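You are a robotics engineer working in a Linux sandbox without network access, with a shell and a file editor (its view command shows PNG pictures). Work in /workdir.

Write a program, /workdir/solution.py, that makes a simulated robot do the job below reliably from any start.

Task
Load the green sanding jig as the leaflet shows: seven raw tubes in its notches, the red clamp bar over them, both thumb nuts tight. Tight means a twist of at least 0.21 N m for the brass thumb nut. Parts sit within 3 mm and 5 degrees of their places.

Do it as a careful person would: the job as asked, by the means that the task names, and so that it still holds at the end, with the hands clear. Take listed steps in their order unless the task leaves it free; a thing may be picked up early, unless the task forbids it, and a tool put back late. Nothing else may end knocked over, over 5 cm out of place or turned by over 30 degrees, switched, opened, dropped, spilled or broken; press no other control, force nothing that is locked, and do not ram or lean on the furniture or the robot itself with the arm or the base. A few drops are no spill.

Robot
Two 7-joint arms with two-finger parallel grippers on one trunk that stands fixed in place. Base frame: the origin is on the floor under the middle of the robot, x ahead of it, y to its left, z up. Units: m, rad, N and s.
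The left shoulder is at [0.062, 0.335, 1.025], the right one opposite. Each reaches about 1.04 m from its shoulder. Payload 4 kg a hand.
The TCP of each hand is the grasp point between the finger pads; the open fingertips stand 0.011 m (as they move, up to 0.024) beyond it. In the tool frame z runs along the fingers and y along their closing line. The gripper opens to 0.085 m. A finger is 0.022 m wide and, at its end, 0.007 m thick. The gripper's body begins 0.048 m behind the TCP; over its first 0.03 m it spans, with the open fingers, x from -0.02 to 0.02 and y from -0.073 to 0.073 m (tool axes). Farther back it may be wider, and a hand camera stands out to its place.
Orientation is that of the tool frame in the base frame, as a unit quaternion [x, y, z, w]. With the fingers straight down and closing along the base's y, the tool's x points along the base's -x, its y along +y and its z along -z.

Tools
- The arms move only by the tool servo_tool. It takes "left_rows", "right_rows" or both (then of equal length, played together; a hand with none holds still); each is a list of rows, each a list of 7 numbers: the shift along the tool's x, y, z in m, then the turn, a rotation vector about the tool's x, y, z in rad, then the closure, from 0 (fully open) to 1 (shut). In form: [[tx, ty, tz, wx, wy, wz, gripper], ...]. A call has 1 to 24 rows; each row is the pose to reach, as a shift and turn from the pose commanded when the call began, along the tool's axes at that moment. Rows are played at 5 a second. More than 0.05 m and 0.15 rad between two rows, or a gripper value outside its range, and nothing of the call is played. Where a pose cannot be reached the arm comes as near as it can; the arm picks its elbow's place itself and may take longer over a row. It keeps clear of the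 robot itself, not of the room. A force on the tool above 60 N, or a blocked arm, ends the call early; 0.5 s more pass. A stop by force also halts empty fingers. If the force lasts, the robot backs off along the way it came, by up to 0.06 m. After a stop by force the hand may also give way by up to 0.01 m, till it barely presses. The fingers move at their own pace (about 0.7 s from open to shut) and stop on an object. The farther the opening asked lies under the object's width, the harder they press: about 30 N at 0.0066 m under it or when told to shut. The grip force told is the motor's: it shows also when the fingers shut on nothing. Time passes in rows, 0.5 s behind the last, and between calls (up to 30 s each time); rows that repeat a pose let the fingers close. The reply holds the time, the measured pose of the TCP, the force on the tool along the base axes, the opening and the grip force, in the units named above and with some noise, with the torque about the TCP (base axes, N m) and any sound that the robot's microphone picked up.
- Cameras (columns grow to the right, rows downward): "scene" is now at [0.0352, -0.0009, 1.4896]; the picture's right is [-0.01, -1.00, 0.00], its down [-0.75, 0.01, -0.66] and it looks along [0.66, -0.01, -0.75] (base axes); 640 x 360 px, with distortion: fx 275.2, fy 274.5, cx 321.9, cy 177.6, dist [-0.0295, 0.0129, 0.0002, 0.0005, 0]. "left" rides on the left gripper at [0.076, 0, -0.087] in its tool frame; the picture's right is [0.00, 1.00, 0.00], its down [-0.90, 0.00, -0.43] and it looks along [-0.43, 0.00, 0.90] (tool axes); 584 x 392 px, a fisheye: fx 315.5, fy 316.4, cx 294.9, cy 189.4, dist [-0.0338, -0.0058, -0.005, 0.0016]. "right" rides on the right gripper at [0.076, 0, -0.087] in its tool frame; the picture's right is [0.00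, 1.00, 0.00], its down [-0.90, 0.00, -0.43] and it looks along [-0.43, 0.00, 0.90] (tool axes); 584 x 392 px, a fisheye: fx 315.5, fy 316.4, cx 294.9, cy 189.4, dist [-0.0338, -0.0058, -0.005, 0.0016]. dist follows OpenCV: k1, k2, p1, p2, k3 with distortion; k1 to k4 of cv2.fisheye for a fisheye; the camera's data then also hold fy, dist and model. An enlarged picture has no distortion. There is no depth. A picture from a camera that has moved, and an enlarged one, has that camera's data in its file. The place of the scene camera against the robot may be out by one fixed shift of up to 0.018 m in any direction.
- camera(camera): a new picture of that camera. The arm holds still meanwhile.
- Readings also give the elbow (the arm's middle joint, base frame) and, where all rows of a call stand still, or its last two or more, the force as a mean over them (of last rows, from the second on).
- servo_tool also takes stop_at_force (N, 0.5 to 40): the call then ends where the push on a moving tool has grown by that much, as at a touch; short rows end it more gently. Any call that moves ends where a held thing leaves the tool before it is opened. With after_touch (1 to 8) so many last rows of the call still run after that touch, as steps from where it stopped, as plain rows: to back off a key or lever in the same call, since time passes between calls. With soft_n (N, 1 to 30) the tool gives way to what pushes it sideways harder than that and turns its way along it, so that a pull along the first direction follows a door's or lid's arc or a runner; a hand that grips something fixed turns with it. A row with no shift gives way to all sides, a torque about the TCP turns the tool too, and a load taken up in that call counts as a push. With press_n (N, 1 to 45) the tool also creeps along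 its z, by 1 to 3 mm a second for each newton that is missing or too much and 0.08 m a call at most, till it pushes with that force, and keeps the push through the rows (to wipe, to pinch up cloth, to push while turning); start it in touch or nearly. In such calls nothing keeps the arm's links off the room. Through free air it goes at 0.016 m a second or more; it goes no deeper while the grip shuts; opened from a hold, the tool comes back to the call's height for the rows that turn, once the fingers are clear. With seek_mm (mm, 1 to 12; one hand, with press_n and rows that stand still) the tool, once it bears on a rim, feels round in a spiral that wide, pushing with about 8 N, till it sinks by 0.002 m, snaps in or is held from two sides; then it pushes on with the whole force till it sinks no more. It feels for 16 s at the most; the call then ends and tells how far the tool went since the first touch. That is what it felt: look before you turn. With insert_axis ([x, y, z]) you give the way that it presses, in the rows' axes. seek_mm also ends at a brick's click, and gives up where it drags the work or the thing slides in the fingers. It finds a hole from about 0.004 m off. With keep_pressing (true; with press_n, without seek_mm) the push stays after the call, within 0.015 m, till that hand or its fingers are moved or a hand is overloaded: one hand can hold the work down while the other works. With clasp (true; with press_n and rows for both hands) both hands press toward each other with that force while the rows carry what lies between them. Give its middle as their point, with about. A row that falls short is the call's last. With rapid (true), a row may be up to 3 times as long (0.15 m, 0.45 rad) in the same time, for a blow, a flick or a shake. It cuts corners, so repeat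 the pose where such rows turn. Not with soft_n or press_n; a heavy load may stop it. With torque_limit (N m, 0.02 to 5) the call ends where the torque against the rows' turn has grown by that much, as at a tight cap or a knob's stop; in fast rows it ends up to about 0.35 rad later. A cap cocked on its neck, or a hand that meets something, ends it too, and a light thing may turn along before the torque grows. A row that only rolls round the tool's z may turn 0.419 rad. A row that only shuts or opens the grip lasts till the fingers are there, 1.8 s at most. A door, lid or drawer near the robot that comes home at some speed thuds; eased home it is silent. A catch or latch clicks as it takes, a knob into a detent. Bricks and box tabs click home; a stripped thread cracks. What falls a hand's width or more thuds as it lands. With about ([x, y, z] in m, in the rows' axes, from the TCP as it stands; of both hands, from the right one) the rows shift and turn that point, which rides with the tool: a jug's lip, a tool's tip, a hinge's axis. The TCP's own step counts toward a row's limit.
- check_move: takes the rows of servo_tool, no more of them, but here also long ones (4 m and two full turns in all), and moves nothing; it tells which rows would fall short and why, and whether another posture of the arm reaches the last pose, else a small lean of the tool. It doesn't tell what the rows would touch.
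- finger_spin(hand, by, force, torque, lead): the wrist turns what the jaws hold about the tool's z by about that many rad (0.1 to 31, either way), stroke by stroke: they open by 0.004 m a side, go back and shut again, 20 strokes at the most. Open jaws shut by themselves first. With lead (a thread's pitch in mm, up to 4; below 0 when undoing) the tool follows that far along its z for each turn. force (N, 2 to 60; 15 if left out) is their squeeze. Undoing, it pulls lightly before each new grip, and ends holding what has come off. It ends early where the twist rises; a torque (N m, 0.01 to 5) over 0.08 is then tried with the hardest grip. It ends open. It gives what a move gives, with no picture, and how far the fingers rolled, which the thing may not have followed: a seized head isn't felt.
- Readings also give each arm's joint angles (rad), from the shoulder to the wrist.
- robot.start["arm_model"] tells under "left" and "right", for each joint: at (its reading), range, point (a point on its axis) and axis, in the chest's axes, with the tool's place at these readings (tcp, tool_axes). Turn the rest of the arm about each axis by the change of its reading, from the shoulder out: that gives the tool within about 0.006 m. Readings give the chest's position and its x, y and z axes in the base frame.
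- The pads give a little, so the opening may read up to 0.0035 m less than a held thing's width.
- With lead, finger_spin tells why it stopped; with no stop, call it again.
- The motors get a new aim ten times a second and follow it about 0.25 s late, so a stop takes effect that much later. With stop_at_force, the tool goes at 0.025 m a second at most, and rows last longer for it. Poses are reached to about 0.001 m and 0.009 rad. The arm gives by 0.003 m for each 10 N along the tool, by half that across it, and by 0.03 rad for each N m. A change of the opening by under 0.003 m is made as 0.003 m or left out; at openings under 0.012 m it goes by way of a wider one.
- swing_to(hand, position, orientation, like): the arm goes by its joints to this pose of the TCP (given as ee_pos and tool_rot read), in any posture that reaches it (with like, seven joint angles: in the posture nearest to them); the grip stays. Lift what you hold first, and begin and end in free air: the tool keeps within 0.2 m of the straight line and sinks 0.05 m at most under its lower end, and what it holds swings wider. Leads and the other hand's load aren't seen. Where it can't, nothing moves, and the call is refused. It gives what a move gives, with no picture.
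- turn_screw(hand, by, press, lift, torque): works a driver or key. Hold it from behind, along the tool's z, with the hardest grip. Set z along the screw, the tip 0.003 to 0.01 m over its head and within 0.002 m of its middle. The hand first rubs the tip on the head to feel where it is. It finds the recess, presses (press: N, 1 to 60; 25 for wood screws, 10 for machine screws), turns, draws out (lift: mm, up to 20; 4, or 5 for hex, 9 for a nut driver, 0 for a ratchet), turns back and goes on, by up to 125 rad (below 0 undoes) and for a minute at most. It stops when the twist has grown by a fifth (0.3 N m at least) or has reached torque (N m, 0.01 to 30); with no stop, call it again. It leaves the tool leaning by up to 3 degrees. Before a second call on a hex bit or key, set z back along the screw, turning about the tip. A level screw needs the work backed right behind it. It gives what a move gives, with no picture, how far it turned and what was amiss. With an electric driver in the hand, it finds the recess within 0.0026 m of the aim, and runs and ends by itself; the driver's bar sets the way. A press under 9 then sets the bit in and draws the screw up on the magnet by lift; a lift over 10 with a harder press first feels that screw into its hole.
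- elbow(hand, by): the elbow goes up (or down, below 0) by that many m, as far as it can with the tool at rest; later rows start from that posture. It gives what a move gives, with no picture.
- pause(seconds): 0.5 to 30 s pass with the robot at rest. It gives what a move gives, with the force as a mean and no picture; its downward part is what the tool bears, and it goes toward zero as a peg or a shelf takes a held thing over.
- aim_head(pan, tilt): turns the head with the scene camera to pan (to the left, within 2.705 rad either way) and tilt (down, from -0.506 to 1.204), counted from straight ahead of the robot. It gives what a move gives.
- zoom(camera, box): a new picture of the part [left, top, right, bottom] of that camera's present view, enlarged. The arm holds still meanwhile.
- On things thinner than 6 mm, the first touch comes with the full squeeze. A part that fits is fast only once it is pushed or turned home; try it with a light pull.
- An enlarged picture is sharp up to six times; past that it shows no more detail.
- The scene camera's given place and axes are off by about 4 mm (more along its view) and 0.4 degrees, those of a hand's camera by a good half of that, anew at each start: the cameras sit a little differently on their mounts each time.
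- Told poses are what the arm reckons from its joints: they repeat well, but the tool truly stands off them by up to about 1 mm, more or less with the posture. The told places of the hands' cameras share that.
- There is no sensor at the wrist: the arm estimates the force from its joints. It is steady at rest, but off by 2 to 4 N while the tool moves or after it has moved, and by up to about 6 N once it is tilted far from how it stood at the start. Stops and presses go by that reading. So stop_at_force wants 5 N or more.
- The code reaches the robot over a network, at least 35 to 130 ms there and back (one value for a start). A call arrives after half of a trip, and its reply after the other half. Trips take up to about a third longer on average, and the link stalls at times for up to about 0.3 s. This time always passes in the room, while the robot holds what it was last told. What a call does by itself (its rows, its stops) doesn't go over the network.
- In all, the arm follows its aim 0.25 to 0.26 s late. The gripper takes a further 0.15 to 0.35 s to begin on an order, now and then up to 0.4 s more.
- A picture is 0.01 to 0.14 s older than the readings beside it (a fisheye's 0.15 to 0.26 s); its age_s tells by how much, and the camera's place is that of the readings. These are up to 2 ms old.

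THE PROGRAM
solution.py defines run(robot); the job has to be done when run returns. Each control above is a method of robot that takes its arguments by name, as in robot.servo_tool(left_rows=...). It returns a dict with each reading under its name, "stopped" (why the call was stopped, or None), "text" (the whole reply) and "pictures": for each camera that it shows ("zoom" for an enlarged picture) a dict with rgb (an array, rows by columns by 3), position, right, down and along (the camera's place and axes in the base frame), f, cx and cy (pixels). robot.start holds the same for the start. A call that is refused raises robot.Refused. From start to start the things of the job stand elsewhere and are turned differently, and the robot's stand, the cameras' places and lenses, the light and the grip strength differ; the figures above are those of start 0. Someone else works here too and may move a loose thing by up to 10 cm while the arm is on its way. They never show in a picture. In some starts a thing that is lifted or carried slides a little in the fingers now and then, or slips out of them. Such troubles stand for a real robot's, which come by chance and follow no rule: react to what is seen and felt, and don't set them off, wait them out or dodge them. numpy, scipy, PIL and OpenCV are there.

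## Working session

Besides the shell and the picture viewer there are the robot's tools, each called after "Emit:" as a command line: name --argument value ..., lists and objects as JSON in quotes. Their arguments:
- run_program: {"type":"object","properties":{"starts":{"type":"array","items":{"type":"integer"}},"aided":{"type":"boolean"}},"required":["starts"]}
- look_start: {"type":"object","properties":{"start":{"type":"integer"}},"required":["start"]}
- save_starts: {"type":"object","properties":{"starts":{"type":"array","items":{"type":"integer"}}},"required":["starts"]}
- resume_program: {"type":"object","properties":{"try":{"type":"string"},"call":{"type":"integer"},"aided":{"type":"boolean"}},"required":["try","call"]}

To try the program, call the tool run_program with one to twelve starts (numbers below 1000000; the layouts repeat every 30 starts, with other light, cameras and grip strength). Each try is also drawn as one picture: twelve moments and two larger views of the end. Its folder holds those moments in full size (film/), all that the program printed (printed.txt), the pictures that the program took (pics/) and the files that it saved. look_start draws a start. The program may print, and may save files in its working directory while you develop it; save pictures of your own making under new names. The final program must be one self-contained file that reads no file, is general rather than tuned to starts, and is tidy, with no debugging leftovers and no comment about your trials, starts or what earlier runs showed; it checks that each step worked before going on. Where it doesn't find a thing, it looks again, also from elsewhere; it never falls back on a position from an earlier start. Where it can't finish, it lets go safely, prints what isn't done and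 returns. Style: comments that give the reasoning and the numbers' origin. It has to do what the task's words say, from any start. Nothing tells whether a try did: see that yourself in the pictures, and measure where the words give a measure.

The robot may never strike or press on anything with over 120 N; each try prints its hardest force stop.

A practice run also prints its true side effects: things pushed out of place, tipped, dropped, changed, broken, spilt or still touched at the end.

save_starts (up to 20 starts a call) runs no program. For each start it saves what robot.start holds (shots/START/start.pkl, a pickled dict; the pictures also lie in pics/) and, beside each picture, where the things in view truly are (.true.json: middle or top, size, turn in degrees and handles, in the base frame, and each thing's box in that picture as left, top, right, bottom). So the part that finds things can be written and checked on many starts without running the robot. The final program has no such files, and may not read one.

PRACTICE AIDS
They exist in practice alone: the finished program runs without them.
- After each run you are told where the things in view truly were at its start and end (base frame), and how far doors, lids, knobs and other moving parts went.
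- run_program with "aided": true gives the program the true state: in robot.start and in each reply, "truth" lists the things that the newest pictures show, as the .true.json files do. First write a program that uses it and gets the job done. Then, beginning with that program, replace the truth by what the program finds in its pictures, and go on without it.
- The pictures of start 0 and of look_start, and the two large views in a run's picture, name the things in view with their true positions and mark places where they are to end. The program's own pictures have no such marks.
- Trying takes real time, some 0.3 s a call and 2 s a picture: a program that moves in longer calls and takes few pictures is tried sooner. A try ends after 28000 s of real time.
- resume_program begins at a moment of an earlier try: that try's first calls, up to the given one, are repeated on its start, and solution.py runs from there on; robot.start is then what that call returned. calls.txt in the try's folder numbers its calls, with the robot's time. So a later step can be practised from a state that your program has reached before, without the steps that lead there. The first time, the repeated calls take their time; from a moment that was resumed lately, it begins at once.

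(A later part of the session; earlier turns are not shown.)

```bash
cd /workdir && ls && cat mk.sh && wc -l src/*.py && cat src/a_head.py src/b_cam.py src/c_arm.py
```

```text
__pycache__
base.py
base2.py
dev.py
lg.sh
mk.sh
mkres.py
mkres2.py
mont.py
old
pics
runs
shots
sm.sh
solution.py
src
start0
t1.py
t10.py
t11.py
t12.py
t13.py
t14.py
t15.py
t16.py
t17.py
t18.py
t2.py
t20.py
t21.py
t22.py
t3.py
t4.py
t5.py
t6.py
t7.py
t8.py
t9.py
t_ba.py
t_kin.py
tmp
vis.py
#!/bin/bash
cd /workdir; cat src/[a-k]_*.py "$@" > solution.py; python3 -m py_compile solution.py && wc -l solution.py
   59 src/a_head.py
  262 src/b_cam.py
  222 src/c_arm.py
  188 src/d_things.py
   87 src/e_room.py
  184 src/f_plan.py
  358 src/g_job.py
   64 src/t_collect.py
   26 src/t_geo.py
  128 src/z_debug.py
 1578 total
"""Load the sanding jig: seven tubes into the notches, the clamp bar over them, both nuts tight.

The jig is bolted to its bench, so all geometry is kept in the jig's frame: the origin lies on
the bench under the middle of the plate, x runs along the notches away from the robot, y to the
left and z up. Each camera is first calibrated on the jig. Then every go starts from a fresh look
of the head at the whole bench, measures one thing closely with a hand's camera, and plans a grip
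and a route against a box model of the room. A thing that leaves the fingers too little room is
first drawn free or laid aside. Whatever goes wrong ends in setting down what is held and looking
again. Lengths are in m and angles in rad.
"""
import contextlib
import functools
import heapq
import itertools

import cv2
import numpy as np
from scipy.spatial.transform import Rotation

BENCH_Z = 0.740                  # height of the bench top; the calibration takes up any rest
UP = np.array([0.0, 0.0, 1.0])
ACROSS = np.linspace(-1, 1, 9)


class Trouble(Exception):
    """The job cannot be finished."""


class Setback(Exception):
    """A step went wrong; it is worth a new look and another go."""


def turn_z(angle):
    c, s = np.cos(angle), np.sin(angle)
    return np.array([[c, -s, 0.0], [s, c, 0.0], [0.0, 0.0, 1.0]])


def turn_y(angle):
    c, s = np.cos(angle), np.sin(angle)
    return np.array([[c, 0.0, s], [0.0, 1.0, 0.0], [-s, 0.0, c]])


def wrap(angle, period=2 * np.pi):
    return (angle + period / 2) % period - period / 2


def block(x, y, z):
    """All points with these coordinates; for three ranges, the corners of a box."""
    return np.array(list(itertools.product(x, y, z)), float)


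def ring(radius, count):
    angles = (np.arange(count) + 0.5) * 2 * np.pi / count
    return radius * np.c_[np.cos(angles), np.sin(angles), np.zeros(count)]


def grid(x, y, z, step):
    """A level raster of points; rows go with x and columns with y."""
    return np.stack(np.meshgrid(np.arange(*x, step), np.arange(*y, step), [z], indexing='ij'), -1)[:, :, 0]


# ------------------------------------------------------------------------------------ cameras
# A hand's camera in the tool frame, from the robot's data: place, and right, down and along.
LENS = np.array([0.076, 0.0, -0.087])
LENS_AXES = np.array([[0.0, 1.0, 0.0], [-0.9027, 0.0, -0.4303], [-0.4303, 0.0, 0.9027]])


class Camera:
    """One camera with its own mounting error and its own idea of where the jig stands."""

    def __init__(self, robot, name, raw, jig, arm=None):
        self.robot, self.name, self.raw, self.arm = robot, name, raw, arm
        # x, y and turn of the jig in the base frame; shift and turn of the true camera in its own axes
        self.setting = np.r_[jig, np.zeros(6)]
        self.grey = None         # the tint of the bare bench, which is this camera's colour cast

    @property
    def jig(self):
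        return self.setting[:3]

    def told(self, picture):
        """Place and axes (base frame) that the robot reckons for a picture."""
        axes = np.array([picture['right'], picture['down'], picture['along']])
        if self.arm is None:
            return np.array(picture['position']), axes
        # A hand camera's place is taken from the TCP reading, which the moves go by too.
        return self.arm.told_position + LENS @ LENS_AXES.T @ axes, axes

    def place(self, told, setting=None):
        """The true place and axes, in the jig's frame, for a told place and axes."""
        position, axes = told
        setting = self.setting if setting is None else setting
        position = position + setting[3:6] @ axes - [setting[0], setting[1], BENCH_Z]
        return position @ turn_z(setting[2]), cv2.Rodrigues(setting[6:])[0] @ axes @ turn_z(setting[2])

    def look(self, points):
        """An enlarged picture of the part of the view that holds these points."""
        if self.arm is None:
            told = self.told(self.raw)
        else:
            tool = self.arm.told_rotation
            told = self.arm.told_position + tool.apply(LENS), tool.apply(LENS_AXES)
        position, axes = self.place(told)
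        local = (np.asarray(points) - position) @ axes.T
        slope = local[:, :2] / local[:, 2:]
        if self.arm is not None:
            slope[:, 1] = np.minimum(slope[:, 1], 0.15)        # lower down it only sees the fingers
            size = np.linalg.norm(slope, axis=1, keepdims=True) + 1e-9
            slope *= np.arctan(size) / size                    # a fisheye's pixels go with the angle
        pixels = slope * self.raw['f'] + [self.raw['cx'], self.raw['cy']]
        whole = np.array(self.raw['rgb'].shape[1::-1])
        half = np.clip(np.ptp(pixels, axis=0) / 2 + 8, whole / 12, whole / 2)      # sharp up to six times
        middle = np.clip((pixels.max(0) + pixels.min(0)) / 2, half, whole - half)
        box = [int(v) for v in np.r_[middle - half, middle + half]]
        picture = self.robot.zoom(camera=self.name, box=box)['pictures']['zoom']
        return View(self, self.told(picture), picture['rgb'], picture['f'], [picture['cx'], picture['cy']])


class View:
    """An enlarged picture, which is a plain pinhole image."""

    def __init__(self, camera, told, rgb, f, centre):
        self.camera, self.told, self.f, self.centre = camera, told, f, np.array(centre)
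        self.log = np.log(cv2.GaussianBlur(np.float32(rgb), (0, 0), 0.8) + 4)
        self.tint = self.log[..., :2] - self.log[..., 1:]      # log R/G and log G/B: the same in light and shade
        # The fingers fill a hand camera's picture from 0.09 rad below its axis on.
        self.last_row = rgb.shape[0] - 1 if camera.arm is None else min(rgb.shape[0] - 1, centre[1] + 0.09 * f)
        self.maps = {}

    @property
    def eye(self):
        return self.camera.place(self.told)[0]

    def project(self, points, setting=None):
        position, axes = self.camera.place(self.told, setting)
        local = (points - position) @ axes.T
        return local[..., :2] / local[..., 2:] * self.f + self.centre

    def pick(self, image, pixels):
        """The image's values at these pixels; NaN where the picture shows nothing of use."""
        flat = np.float32(pixels).reshape(len(pixels), -1, 2)
        values = cv2.remap(image, flat, None, cv2.INTER_LINEAR, borderValue=(np.nan,) * 3)
        values[flat[..., 1] > self.last_row] = np.nan
        return values.reshape(pixels.shape[:-1] + image.shape[2:])

    def sample(self, stuff, points):
        """How much the picture looks like the stuff at these points."""
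        return self.pick(self.likeness(stuff), self.project(points))

    def likeness(self, stuff):
        if stuff not in self.maps:
            self.maps[stuff] = np.float32(likeness(self, stuff))
        return self.maps[stuff]


def likeness(view, stuff):
    """A map from 0 to 1 of where a view shows some stuff. Tints count from the bench's grey, and
    each ramp runs from the nearest other tint in the room to that of the stuff."""
    if stuff == 'not green':
        return 1 - view.likeness('green')
    grey = view.camera.grey if view.camera.grey is not None else np.median(view.tint, axis=(0, 1))
    a, b = np.moveaxis(view.tint - grey, -1, 0)

    def ramp(value, none, full):
        return np.clip((value - none) / (full - none), 0, 1)

    if stuff == 'green':
        return ramp(a, 0, -0.35)
    if stuff == 'red':
        return ramp(a - b, 0.1, 0.8) * ramp(a, 0.1, 0.3)
    if stuff == 'brass':
        return ramp(b - a, 0.1, 0.7) * ramp(b, 0.2, 0.5)
    if stuff == 'wood':          # tubes hide much of the cradle, so they count half
        return np.maximum(ramp(b, 0.12, 0.24) * ramp(b - a, 0.6, 0.4) * ramp(a, 0.6, 0.4), view.likeness('brown') / 2)
    # Raw steel is a faint brown: warmer than the bench, less yellow than wood and less red than
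    # the bar. A highlight washes the tint out as much as it brightens.
    shine = np.clip(np.exp(view.log[..., 1] - np.median(view.log[..., 1])), 1, 2)
    brown = np.minimum.reduce([ramp((a + 0.4 * b) * shine, 0.04, 0.16), ramp(b - 0.3 * a, 0.2, 0.09), ramp(a, 0.45, 0.25)])
    # Where wood or red borders on grey the blend looks brown too, but only in a thin line.
    return cv2.morphologyEx(cv2.medianBlur(np.float32(brown), 3), cv2.MORPH_OPEN, np.ones((3, 3)))


# ------------------------------------------------------------------------- fitting to pictures
EDGE_NOISE = 0.0015              # scatter of one edge point, reflections included
EDGE_BIAS = 0.002                # how much too fat or thin blur and ramps can make a whole outline


class Outline:
    """Marks along the silhouette of a convex body, which a view should show as the edge of some
    stuff. A placing (a Setting or a Thing) says where the body's points lie and are seen."""

    def __init__(self, view, stuff, corners, placing, spacing, only_along=None):
        self.view, self.image = view, view.likeness(stuff)
        pixels = np.float32(placing.project(view, corners))
        corners = corners[cv2.convexHull(pixels, clockwise=False, returnPoints=False)[:, 0]]
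        points, ways = [], []
        for a, b in zip(corners, np.roll(corners, -1, axis=0)):
            length = np.linalg.norm(b - a)
            if only_along is None or abs((b - a) @ only_along) > length / 2:
                count = int(length / spacing) + 1
                points += [a + (b - a) * (i + 0.5) / count for i in range(count)]
                ways += [(b - a) / length] * count
        self.points, self.ways = np.array(points), np.array(ways)

    def search(self, placing, reach):
        """Find, across the line at each mark and within reach, where the stuff ends most sharply."""
        pixels = placing.project(self.view, self.points)
        along = placing.project(self.view, self.points + 1e-4 * self.ways) - pixels
        along /= np.linalg.norm(along, axis=1, keepdims=True)
        self.outward = along[:, ::-1] * [1, -1]
        self.scale = np.linalg.norm(placing.world(self.points) - self.view.eye, axis=1).mean() / self.view.f
        soft = max(1.2, 0.0004 / self.scale)                   # pixels: just above the lens blur
        half, span = int(5 * soft), int(2 * reach / self.scale) + 1        # both in half pixels
        across = np.arange(-span - half, span + half + 1) / 2
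        spots = (pixels[:, None, None] + across[:, None, None] * self.outward[:, None, None]
                 + np.array([-1.2, 0, 1.2])[:, None] * soft * along[:, None, None])
        profile = self.view.pick(self.image, spots).mean(2)
        offsets = np.arange(-half, half + 1) / 2
        kernel = -offsets * np.exp(-0.5 * (offsets / soft) ** 2)
        fall = np.lib.stride_tricks.sliding_window_view(profile, len(kernel), axis=1) @ (kernel / kernel[:half].sum())
        self.seen = np.isfinite(fall[:, span])
        fall = np.nan_to_num(fall)
        best = fall.argmax(1)
        inner = np.clip(best, 1, 2 * span - 1)
        left, peak, right = (fall[np.arange(len(fall)), inner + k] for k in (-1, 0, 1))
        shift = (inner - span + np.clip(0.5 * (left - right) / (left - 2 * peak + right - 1e-9), -1, 1)) / 2
        self.edge = pixels + shift[:, None] * self.outward
        # A fall of under 0.12 is grain; from 0.32 on it is a clear edge.
        self.strength = np.where(self.seen & (best == inner), np.clip(peak / 0.2 - 0.6, 0, 1), 0)

    def misses(self, placing):
        return ((placing.project(self.view, self.points) - self.edge) * self.outward).sum(1) * self.scale

    def hits(self, placing):
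        """How many marks lie on an edge."""
        return (self.strength * (np.abs(self.misses(placing)) < EDGE_BIAS)).sum()


def fit(outlines, placing, guess, spread, reaches):
    """Shift the values till placing(values) puts the outlines on the pictures' edges, searching
    ever closer. spread is how far each value may plausibly lie from its guess."""
    values, spread = np.array(guess, float), np.array(spread, float)
    # Each outline gets an unknown for its bias, or that would be mistaken for distance.
    swell = np.repeat(np.eye(len(outlines)), [len(outline.points) for outline in outlines], axis=0) * EDGE_BIAS

    def misses(values):
        return np.concatenate([outline.misses(placing(values)) for outline in outlines])

    for reach in reaches:
        for outline in outlines:
            outline.search(placing(values), reach)
        strength = np.concatenate([outline.strength for outline in outlines])
        miss = misses(values)
        slopes = np.c_[np.stack([misses(values + nudge) - miss for nudge in np.diag(spread) * 1e-3], 1) * 1e3, swell]
        pull = np.r_[(guess - values) / spread, np.zeros(len(outlines))]
        change = np.zeros_like(pull)
        for tolerance in (reach, reach / 2, reach / 4, reach / 4):         # stray edges lose their say
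            weight = strength / (1 + ((miss + slopes @ change) / tolerance) ** 2) / EDGE_NOISE ** 2
            change = np.linalg.solve(slopes.T * weight @ slopes + np.eye(len(pull)), pull - slopes.T * weight @ miss)
        values += change[:len(values)] * spread
    return values


# The jig's own marks, as measured on it: green plate, white label and four hexagon bolts.
PLATE = block((-0.158, 0.158), (-0.128, 0.128), (0, 0.010))
LABEL = block((-0.0487, -0.0313), (-0.0558, 0.0558), (0.0102,))
BOLTS = [np.vstack([ring(0.0062, 6) + [x, y, z] for z in (0.010, 0.0145)])
         for x in (-0.040, 0.136) for y in (-0.116, 0.116)]
# Spots on the bare plate; on the label, the bench and the combs next to them; on the bench alone.
GREEN_SPOTS = np.vstack([block((-0.051, -0.027), 0.05 * ACROSS, (0.010,)),
                         block(0.14 * ACROSS, (-0.124, -0.105, 0.105, 0.124), (0.010,)),
                         block((-0.07, 0.0, 0.04, 0.085), 0.09 * ACROSS, (0.010,))])
PLAIN_SPOTS = np.vstack([block((-0.044, -0.039, -0.034), 0.05 * ACROSS, (0.010,)),
                         block(0.14 * ACROSS, (-0.145, -0.133, 0.133, 0.145), (0.005,)),
                         block((-0.116, -0.102, 0.102, 0.116), 0.09 * ACROSS, (0.022,))])
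GREY_SPOTS = np.vstack([block(0.14 * ACROSS, (-0.135, 0.135, 0.145), (0,)), block((-0.19, -0.175), 0.2 * ACROSS, (0,))])


def spot_jig(camera, views, reach, step, turns=(0,)):
    """Move the camera's idea of the jig to where green and plain spots fit the views best.
    Returns their contrast there, which is about 0.7 for a jig in plain sight."""
    shifts = grid((-reach, reach), (-reach, reach), 0, step).reshape(-1, 1, 3)

    def greenness(spots):
        values = np.hstack([view.sample('green', spots + shifts) for view in views])
        return np.nansum(values, 1) / (np.isfinite(values).sum(1) + 10)    # few spots in view prove little

    contrast = np.array([greenness(GREEN_SPOTS @ turn_z(turn).T) - greenness(PLAIN_SPOTS @ turn_z(turn).T)
                         for turn in turns])
    turn, shift = np.unravel_index(contrast.argmax(), contrast.shape)
    camera.setting[:3] += np.r_[(turn_z(camera.jig[2]) @ shifts[shift, 0])[:2], turns[turn]]
    return contrast.max()


class Setting:
    """The jig as a camera with this setting would see it."""

    def __init__(self, values):
        self.values = values

    def world(self, points):
        return points

    def project(self, view, points):
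        return view.project(points, self.values)


def calibrate(camera, views):
    """Fit the jig's place and the camera's mounting error to the jig's marks, and take the colour
    cast. Returns the share of the marks' outlines that lie on an edge."""
    # The robot's data give a hand camera's place to a few mm, the head's to 18 mm, and axes to 0.4 degrees.
    spread = [0.05, 0.05, 0.05] + [0.004 if camera.arm else 0.012] * 3 + [0.006] * 3
    rough = Setting(camera.setting)
    marks = [Outline(view, 'not green', mark, rough, 0.005) for view in views for mark in BOLTS + [LABEL]]
    # Only the plate's long sides are clean: the end stops stand on its short ones.
    sides = [Outline(view, 'green', PLATE, rough, 0.012, only_along=[1, 0, 0]) for view in views]
    camera.setting = fit(marks + sides, Setting, camera.setting, spread, (0.006, 0.004, 0.003, 0.002, 0.0015))
    camera.grey = np.nanmedian(np.vstack([view.pick(view.tint, view.project(GREY_SPOTS)) for view in views]), axis=0)
    for view in views:
        view.maps.clear()
    return sum(mark.hits(Setting(camera.setting)) for mark in marks) / (sum(mark.seen.sum() for mark in marks) + 10)


# --------------------------------------------------------------------------------------- arms
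# A hand's pose is [x, y, z, heading, tilt, roll]. With all three angles zero the fingers point
# down and close along y, and the hand's camera is on the far side. Heading turns that about the
# vertical, tilt swings the fingers toward the camera's side and roll swings them to the left.
FINGERS_DOWN = Rotation.from_euler('x', np.pi)
FULL_GAP = 0.085
FINGERTIP = 0.024                # beyond the TCP, with the jaws nearly shut
WRIST_BACK = 0.3095              # wrist centre behind the TCP, from the arm's model
REACH = 0.712                    # shoulder to wrist with the elbow still bent; 0.735 is a straight arm
PARK = (0.39, 0.41, 0.97)        # base frame: off the bench, short of the shelf, out of the head's view
TOUCH = 6                        # N: the force reading is off by up to 4 N on the move


def attitude(poses):
    """The tool's rotation for a pose, or for rows of poses."""
    return Rotation.from_euler('ZXY', np.asarray(poses)[..., [3, 5, 4]] * [1, 1, -1]) * FINGERS_DOWN


def raised(pose, by):
    return pose + [0, 0, by, 0, 0, 0]


def above(pose, height):
    """The pose drawn back to this height in the plane between the fingers."""
    back = turn_z(pose[3]) @ [0, -np.tan(pose[5]), 1]
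    return pose + np.r_[back * (height - pose[2]), 0, 0, 0]


def steps(start, goals, step):
    """Poses along straight legs, spaced well inside servo_tool's 0.05 m and 0.15 rad."""
    path = []
    for goal in goals:
        change = goal - start
        count = int(max(np.linalg.norm(change[:3]) / step, np.abs(change[3:]).sum() / 0.11)) + 1
        path += [start + change * (i + 1) / count for i in range(count)]
        start = goal


class Arm:
    """An arm that moves in the jig's frame as its own camera has measured it, so that the errors
    of seeing and of reaching cancel."""

    def __init__(self, robot, side, jig):
        self.robot, self.side = robot, side
        self.sign = 1 if side == 'left' else -1
        self.eye = Camera(robot, side, robot.start['pictures'][side], jig, self)
        self.model = {key: np.array(value, float) for key, value in robot.start['arm_model'][side].items()}
        self.chest = np.array(robot.start['chest position'])
        self.closure = 0.0
        self.parked = True
        self.read(robot.start)

    def read(self, reply):
        self.told_position = np.array(reply[self.side + '_ee_pos'])
        self.told_rotation = Rotation.from_quat(reply[self.side + '_tool_rot'])
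        self.joints = np.array(reply[self.side + '_joint angles'])
        self.gap = reply[self.side + '_finger_gap']
        self.twist = reply[self.side + '_moment'][2]
        self.aim = self.told_position, self.told_rotation
        return reply

    def to_base(self, poses):
        x, y, yaw = self.eye.jig
        poses = np.array(poses, float)
        poses[..., :3] = poses[..., :3] @ turn_z(yaw).T + [x, y, BENCH_Z]
        poses[..., 3] += yaw
        return poses

    def from_base(self, points):
        x, y, yaw = self.eye.jig
        return (np.asarray(points) - [x, y, BENCH_Z]) @ turn_z(yaw)

    @property
    def shoulder(self):
        return self.from_base(self.chest + self.model['point'][1])

    def bearing(self, point):
        """The heading at which the last joint is in the middle of its range."""
        out = point - self.shoulder
        return np.arctan2(out[1], out[0])

    @property
    def pose(self):
        """The measured pose. Its heading counts whole turns of the last joint, so that a
        straight leg to any ordinary heading unwinds the wrist instead of jamming it."""
        position = self.from_base(self.told_position)
        heading, roll, tilt = (self.told_rotation * FINGERS_DOWN.inv()).as_euler('ZXY')
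        wound = self.bearing(position) + self.joints[6] * np.sign(self.model['axis'][6][2])
        return np.r_[position, wound + wrap(heading - self.eye.jig[2] - wound), -tilt, roll]

    @property
    def park_pose(self):
        return np.r_[self.from_base(np.array(PARK) * [1, self.sign, 1]), 0, 0, 0]

    @property
    def gate(self):
        """Every way between the parking place and the bench leads through here, round the shelf."""
        return np.array([-0.24, 0.18 * self.sign, 0.18, 0, 0.1, 0])

    def viewing(self, target, heading, tilt, height):
        """The pose that shows the target in the middle of the part of the picture that the
        fingers leave free (0.25 rad above its axis), drawn toward the shoulder if too far."""
        pose = np.array([0, 0, 0, heading, tilt, 0.0])
        tool = attitude(pose)
        sight = tool.apply([0, -0.25, 1] @ LENS_AXES)
        pose[:3] = target + sight * height / sight[2] - tool.apply(LENS)
        out = pose[:3] - tool.apply([0, 0, WRIST_BACK]) - self.shoulder
        pose[:2] -= out[:2] * max(0, 1 - np.sqrt((REACH - 0.015) ** 2 - out[2] ** 2) / np.hypot(*out[:2]))
        return pose

    def forward(self, joints):
        """TCP, tool axes, joint places and joint axes (base frame) at these joint angles."""
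        turn, shift, places, axes = np.eye(3), self.chest, [], []
        for angle, point, axis in zip(joints - self.model['at'], self.model['point'], self.model['axis']):
            places.append(turn @ point + shift)
            axes.append(turn @ axis)
            turn = turn @ cv2.Rodrigues(axis * angle)[0]
            shift = places[-1] - turn @ point
        return turn @ self.model['tcp'] + shift, turn @ self.model['tool_axes'].T, np.array(places), np.array(axes)

    def foresee(self, joints, path):
        """Joint angles and joint places along a path. The servo takes the smallest joint
        change for each step, so a least-norm solution foretells where the elbow will go."""
        path = self.to_base(path)
        for goal, axes_wanted in zip(path, attitude(path).as_matrix()):
            for _ in range(2):
                tcp, tool, places, axes = self.forward(joints)
                jacobian = np.vstack([np.cross(axes, tcp - places).T, axes.T])
                miss = np.r_[goal[:3] - tcp, Rotation.from_matrix(axes_wanted @ tool.T).as_rotvec()]
                joints = joints + jacobian.T @ np.linalg.solve(jacobian @ jacobian.T + 1e-5 * np.eye(6), miss)
            yield joints, self.from_base(places)

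    def posture(self, joints, start, goal):
        return list(self.foresee(joints, steps(start, [goal], 0.02)))[-1][0]

    def park_joints(self):
        """The parked posture with the elbow straight above the line from shoulder to wrist."""
        upright = np.array([0, 0.1, 0, 1.9, 0, 1.1, 0])
        return self.posture(upright, np.r_[self.from_base(self.forward(upright)[0]), 0, 0, 0], self.park_pose)

    def gate_joints(self):
        return self.posture(self.park_joints, self.park_pose, self.gate)

    def overreach(self, poses):
        """How much farther than the arm is long the wrist would be from the shoulder."""
        wrist = np.asarray(poses)[..., :3] - attitude(poses).apply([0, 0, WRIST_BACK])
        return np.linalg.norm(wrist - self.shoulder, axis=-1) - REACH

    def can_follow(self, goals):
        """Whether, from the gate on, the joints stay in range and the forearm off the shelf."""
        low, high = self.model['range'].T
        for joints, places in self.foresee(self.gate_joints, steps(self.gate, goals, 0.03)):
            forearm = Boxes(np.linspace(places[3], places[5], 9), np.tile(np.eye(3), (9, 1, 1)), np.full((9, 3), 0.055))
            # Near 0 the sixth joint lines up its neighbours, and the wrist would flip over.
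            if (joints < low + 0.1).any() or (joints > high - 0.1).any() or joints[5] < 0.3 or forearm.clearance(SHELF) < 0:
                return False
        return True

    def play(self, rows, **options):
        """Play rows as they are; returns why the call was stopped, or None."""
        self.parked = False
        return self.read(self.robot.servo_tool(**{self.side + '_rows': np.asarray(rows).tolist()}, **options))['stopped']

    def move(self, *goals, gap=None, step=0.04, **options):
        """Go through the goals, a step in each row; returns why the arm stopped early, or None."""
        if gap is not None:
            self.closure = 1 - gap / FULL_GAP
        path = self.to_base(steps(self.pose, goals, step))
        path = np.vstack([path, path[-1], path[-1]])           # two more rows let the arm settle
        for part in np.array_split(path, len(path) // 20 + 1):
            origin, back = self.aim[0], self.aim[1].inv()
            rows = np.c_[back.apply(part[:, :3] - origin), (back * attitude(part)).as_rotvec(),
                         np.full(len(part), self.closure)]
            stopped = self.play(rows, **options)
            short = part[-1, :3] - self.told_position
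            askew = (attitude(part[-1]) * self.told_rotation.inv()).as_rotvec()
            # Poses are reached to 1 mm and 0.009 rad; several times that is a failure.
            if stopped or np.linalg.norm(short) > 0.006 or np.linalg.norm(askew) > 0.03:
                return stopped or 'the arm fell short'
            # Rows count from the commanded pose, which is not told. The reading scatters
            # round it by up to 1 mm and the goal drifts from it, so the two are blended.
            self.aim = self.told_position + 0.7 * short, Rotation.from_rotvec(0.7 * askew) * self.told_rotation
        return None

    def go(self, *goals, **options):
        """Move, and take it as a setback if the arm does not get there."""
        stopped = self.move(*goals, **options)
        if stopped:
            raise Setback(stopped.split(';')[0])

    def set_gap(self, gap):
        self.closure, aim = 1 - gap / FULL_GAP, self.aim
        if not self.play([[0, 0, 0, 0, 0, 0, self.closure]]):
            self.aim = aim

    def park(self):
        """Go to the parking place, and into the posture that all plans start from."""
        self.move(self.park_pose)
        if np.linalg.norm(self.forward(self.joints)[2] - self.forward(self.park_joints)[2], axis=1).max() > 0.04:
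            goal = self.to_base(self.park_pose)
            self.read(self.robot.swing_to(hand=self.side, position=goal[:3].tolist(),
                                          orientation=attitude(goal).as_quat().tolist(), like=self.park_joints.tolist()))
        self.parked = True

    def withdraw(self):
        """Set down whatever the hand holds, right where it is, rise clear of it and park."""
        if self.parked:
            return
        if self.closure == 1:
            if self.gap > 0.005:
                self.move(raised(self.pose, FINGERTIP - self.pose[2]), step=0.004, stop_at_force=TOUCH)
            self.set_gap(self.gap + 0.006)     # no wider, since there may be things beside it
        if self.pose[2] < 0.11:                # from there up, the fingertips clear a nut on its stud
            self.move(above(self.pose, 0.115), step=0.015)
        if self.move(self.gate) and self.move(self.gate):
            raise Trouble('the %s arm cannot get clear of the bench' % self.side)
        self.park()
```

```bash
cd /workdir && cat src/d_things.py
```

```text
# ------------------------------------------------------------------------------------- things
class Kind:
    """A sort of loose thing: its colour, half its size, and corners that span its outline."""

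    def __init__(self, name, stuff, size, turns, corners=None):
        self.name, self.stuff, self.half = name, stuff, np.array(size) / 2
        self.turns = turns       # degrees of heading, either way, at which to look for it
        self.corners = block(*np.outer(self.half, (-1, 1))) if corners is None else corners


# A tube's underside mirrors the ground, so its outline ends 4 mm under its axis. A nut shows
# only its knurled disc, the upper 8 mm. The cradle is a board with a slotted rail at each end.
TUBE = Kind('tube', 'brown', (0.300, 0.0127, 0.0127), 90,
            np.vstack([np.maximum(ring(0.0064, 16)[:, ::-1] + [x, 0, 0], [x, -1, -0.004]) for x in (-0.1497, 0.1497)]))
BAR = Kind('bar', 'red', (0.254, 0.024, 0.012), 90)
NUT = Kind('nut', 'brass', (0.0285, 0.0285, 0.016), 0, np.vstack([ring(0.0147, 24) + [0, 0, z] for z in (0.001, 0.008)]))
CRADLE = Kind('cradle', 'wood', (0.208, 0.218, 0.022), 45,
              np.vstack([block((-0.104, 0.104), (-y, y), z) for y, z in ((0.109, (-0.011, -0.003)), (0.095, (0.011,)))]))
LEVEL = [0.01, 0.01, 1e-4, 0.03, 1e-4]         # spread of a fit that keeps height and pitch


class Thing:
    """A thing at a pose: x, y, z of its middle, heading and pitch of its length."""

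    def __init__(self, kind, pose):
        self.kind, self.pose = kind, np.array(pose, float)
        self.centre, (self.heading, self.pitch) = self.pose[:3], self.pose[3:]
        self.axes = turn_z(self.heading) @ turn_y(-self.pitch)

    def world(self, points):
        return points @ self.axes.T + self.centre

    def project(self, view, points):
        return view.project(self.world(points))

    @property
    def ends(self):
        return self.world(np.array([[-1, 0, 0], [1, 0, 0]]) * self.kind.half)

    def turned(self, heading):
        """The same thing with its heading, or the opposite one, renamed."""
        return Thing(self.kind, [*self.centre, heading, self.pitch * np.sign(np.cos(heading - self.heading))])

    def at(self, x, y, z):
        return Thing(self.kind, [x, y, z, self.heading, self.pitch])

    def slid(self, eye, z):
        """The thing moved along its line of sight to this height."""
        sight = self.centre - eye
        return self.at(*(eye + sight * (z - eye[2]) / sight[2]))

    def distance(self, other):
        """How far its ends lie from those of another thing; infinite for another kind."""
        if other.kind is not self.kind:
            return np.inf
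        if self.kind is NUT:
            return np.linalg.norm(self.centre - other.centre)
        return min(np.linalg.norm(self.ends[::way] - other.ends, axis=1).max() for way in (1, -1))

    def filling(self, views, lengths):
        """At these distances along it: above 0 where the views show its colour, below 0 where
        they show something else. Three tracks are taken, as a hole or a stud may break one."""
        half = self.kind.half
        tracks = self.world(block(lengths, half[1] * np.array([-0.7, 0, 0.7]), [half[2] / 2]))
        return sum(np.nan_to_num(view.sample(self.kind.stuff, tracks) - 0.5) for view in views).reshape(-1, 3).max(1)

    def centred(self, views):
        """The thing slid along its length, by up to 30 mm, to where its colour fills it best."""
        if self.kind is NUT:
            return self
        half = int(1000 * self.kind.half[0])
        scores = np.convolve(self.filling(views, np.arange(-half - 30, half + 31) / 1000), np.ones(2 * half + 1), 'valid')
        shift = np.flatnonzero(scores > scores.max() - 0.5).mean() - 30
        return self.at(*self.world(np.array([shift / 1000, 0, 0])))

    def shows_an_end(self, view):
        """Whether its colour ends within about 15 mm of where one of its ends should be."""
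        steps = np.linspace(0.008, 0.022, 8)
        return any(self.filling([view], way * (self.kind.half[0] - steps)).mean() > 0
                   > self.filling([view], way * (self.kind.half[0] + steps)).mean() for way in (1, -1))

    def refined(self, views, spread, reaches):
        """The thing at the pose that fits the views best. spread bounds the change along it,
        across it, upward, in heading and in pitch. The result also holds the views, the points
        of its axis that they show, and its support: the share of its outline on an edge."""
        def changed(by):
            return Thing(self.kind, self.pose + np.r_[turn_z(self.heading) @ by[:3], by[3:] * (self.kind is not NUT)])

        outlines = [Outline(view, self.kind.stuff, self.kind.corners, self, 0.008) for view in views]
        thing = changed(fit(outlines, changed, np.zeros(5), spread, reaches))
        thing.views = views
        thing.seen = thing.world(np.vstack([outline.points[outline.seen] for outline in outlines]) * [1, 0, 0])
        thing.support = min(outline.hits(thing) / (outline.seen.sum() + 3) for outline in outlines)
        return thing


# Measured on the jig: the tops of the studs, notches 28 mm apart, the bar resting on the tubes,
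# and a nut where it meets the thread.
STUDS = [np.array([-0.110, y, 0.063]) for y in (0.113, -0.113)]
PLACES = {TUBE: [Thing(TUBE, [0, 0.028 * k, 0.028, 0, 0]) for k in range(3, -4, -1)],
          BAR: [Thing(BAR, [-0.110, 0, 0.0403, np.pi / 2, 0])],
          NUT: [Thing(NUT, [x, y, 0.062, 0, 0]) for x, y, _ in STUDS]}
CELL = 0.002                     # a plan view's raster, about two of the head's enlarged pixels


def plan_view(views, stuff, z):
    """The stuff as seen from straight above, taking all of it to lie at this height."""
    points = grid((-0.40, 0.34), (-0.50, 0.42), z, CELL)
    layers = np.array([view.sample(stuff, points) for view in views])
    image = np.nansum(layers, 0) / np.maximum(np.isfinite(layers).sum(0), 1)
    x, y = points[..., 0], points[..., 1]
    image[(x > 0.2) & (np.abs(y) < 0.235)] = 0             # the leaflet's drawings
    image[(x < -0.25) | (y > 0.345) | (y < -0.44)] = 0     # beside the bench: its red legs, the shelf
    return points, np.float32(image)


def spot(views, kind, z, least):
    """Places where a rectangle of the kind's size is filled with its colour, to at least this
    share, and its surroundings are not; best first."""
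    points, image = plan_view(views, kind.stuff, z)
    size = np.int32(kind.half[1::-1] / CELL) * 2 + 1
    wider = size + 2 * max(3, size.min() // 4)
    side = int(np.hypot(*image.shape))
    hits = []
    for heading in np.radians(np.arange(-kind.turns, kind.turns + 1, 1.5)):    # a tube's ends move by 2 cells
        c, s = np.cos(heading), np.sin(heading)
        to_image = np.array([[c, s, 0], [-s, c, 0]])
        to_image[:, 2] = np.array(image.shape[::-1]) / 2 - to_image[:, :2] @ [side / 2, side / 2]
        turned = cv2.warpAffine(image, to_image, (side, side), flags=cv2.INTER_LINEAR | cv2.WARP_INVERSE_MAP)
        inside = cv2.blur(turned, size)
        around = (cv2.blur(turned, wider) * wider.prod() - inside * size.prod()) / (wider.prod() - size.prod())
        score = inside - around
        for row, column in np.argwhere((score > least / 2) & (score == cv2.dilate(score, np.ones((5, 5))))):
            place = points[0, 0] + np.r_[(to_image @ [column, row, 1])[::-1], 0] * CELL
            hits.append((score[row, column], Thing(kind, [*place, heading, 0])))
    things, core = [], block(np.linspace(-1, 1, 31), ACROSS[2:7], (0,)) * kind.half
    for _, thing in sorted(hits, key=lambda hit: -hit[0]):
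        cells = (thing.world(core) - points[0, 0]) / CELL
        if cv2.remap(image, *np.float32(cells.T[1::-1]), cv2.INTER_LINEAR).mean() > least:
            things.append(thing)
            # What one thing explains does not count again.
            image[(np.abs((points - thing.centre) @ thing.axes) < kind.half + 0.004).all(-1)] = 0
    return things


def resting_height(thing, others):
    """The height of a thing's middle if it lies in the cradle, on the jig or on the bench."""
    half = thing.kind.half[2]
    for other in others:
        if other.kind is CRADLE and (np.abs((thing.centre - other.centre) @ other.axes)[:2] < 0.098).all():
            return half + (0.0157 if thing.kind is TUBE else 0.008)        # its slots, its board
    if (np.abs(thing.centre[:2]) < PLATE.max(0)[:2]).all():
        on_combs = thing.kind is not NUT and np.abs(thing.ends[:, 1]).max() < 0.1
        return half + (0.0217 if on_combs else 0.010)                      # the notches, the plate
    return half


def find_things(views, places, least=0.5):
    """Everything that the views show on the bench. One eye tells no height, so a thing that
    lines up with one of the places is taken to be as high as that, and any other to be at rest."""
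    eye = views[0].eye
    things = [cradle.refined(views, LEVEL, (0.02, 0.01, 0.005, 0.003)) for cradle in spot(views, CRADLE, 0.011, 0.45)[:1]]
    for kind in PLACES:
        for thing in spot(views, kind, 0.02 if kind is TUBE else 0.012, least)[:len(PLACES[kind])]:
            # The bar's place lies 30 mm above the plan view, where it looks 11 mm too long.
            heights = [place.centre[2] for place in places
                       if thing.slid(eye, place.centre[2]).distance(place) < (0.02 if kind is BAR else 0.012)]
            thing = thing.slid(eye, heights[0] if heights else resting_height(thing, things))
            things.append(thing.refined(views, LEVEL, (0.008, 0.004)).centred(views).refined(views, LEVEL, (0.004, 0.002)))
    return things


def located(thing, views, others):
    """A thing's pose from a hand's pair of close views, or None if they do not show it there."""
    for rise in (0, 0.015, 0.03, 0.045):       # it may lie on top of something
        rough = thing.slid(thing.views[0].eye, thing.centre[2] + rise)
        rough = rough.refined(thing.views + views, [0.01, 0.01, 0.01, 0.03, 0.04], (0.012, 0.008, 0.005)).centred(views)
        close = rough.refined(views, [0.005, 0.005, 0.005, 0.02, 0.02], (0.005, 0.003, 0.002))
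        if close.support > 0.35:               # a shiny tube gives 0.5 or more, bare ground next to none
            # A flank that is hidden or mirrors its ground makes a thing seem up to 7 mm too high.
            # So the height of that ground counts where it can; a grip that is too deep is safe.
            z = resting_height(close, others)
            if -0.004 < close.seen[:, 2].mean() - z < 0.008 and abs(close.pitch) < 0.03:
                return Thing(thing.kind, [*close.centre[:2], z, close.heading, 0]).refined(views, LEVEL, (0.004, 0.002))
            return close
    return None
```

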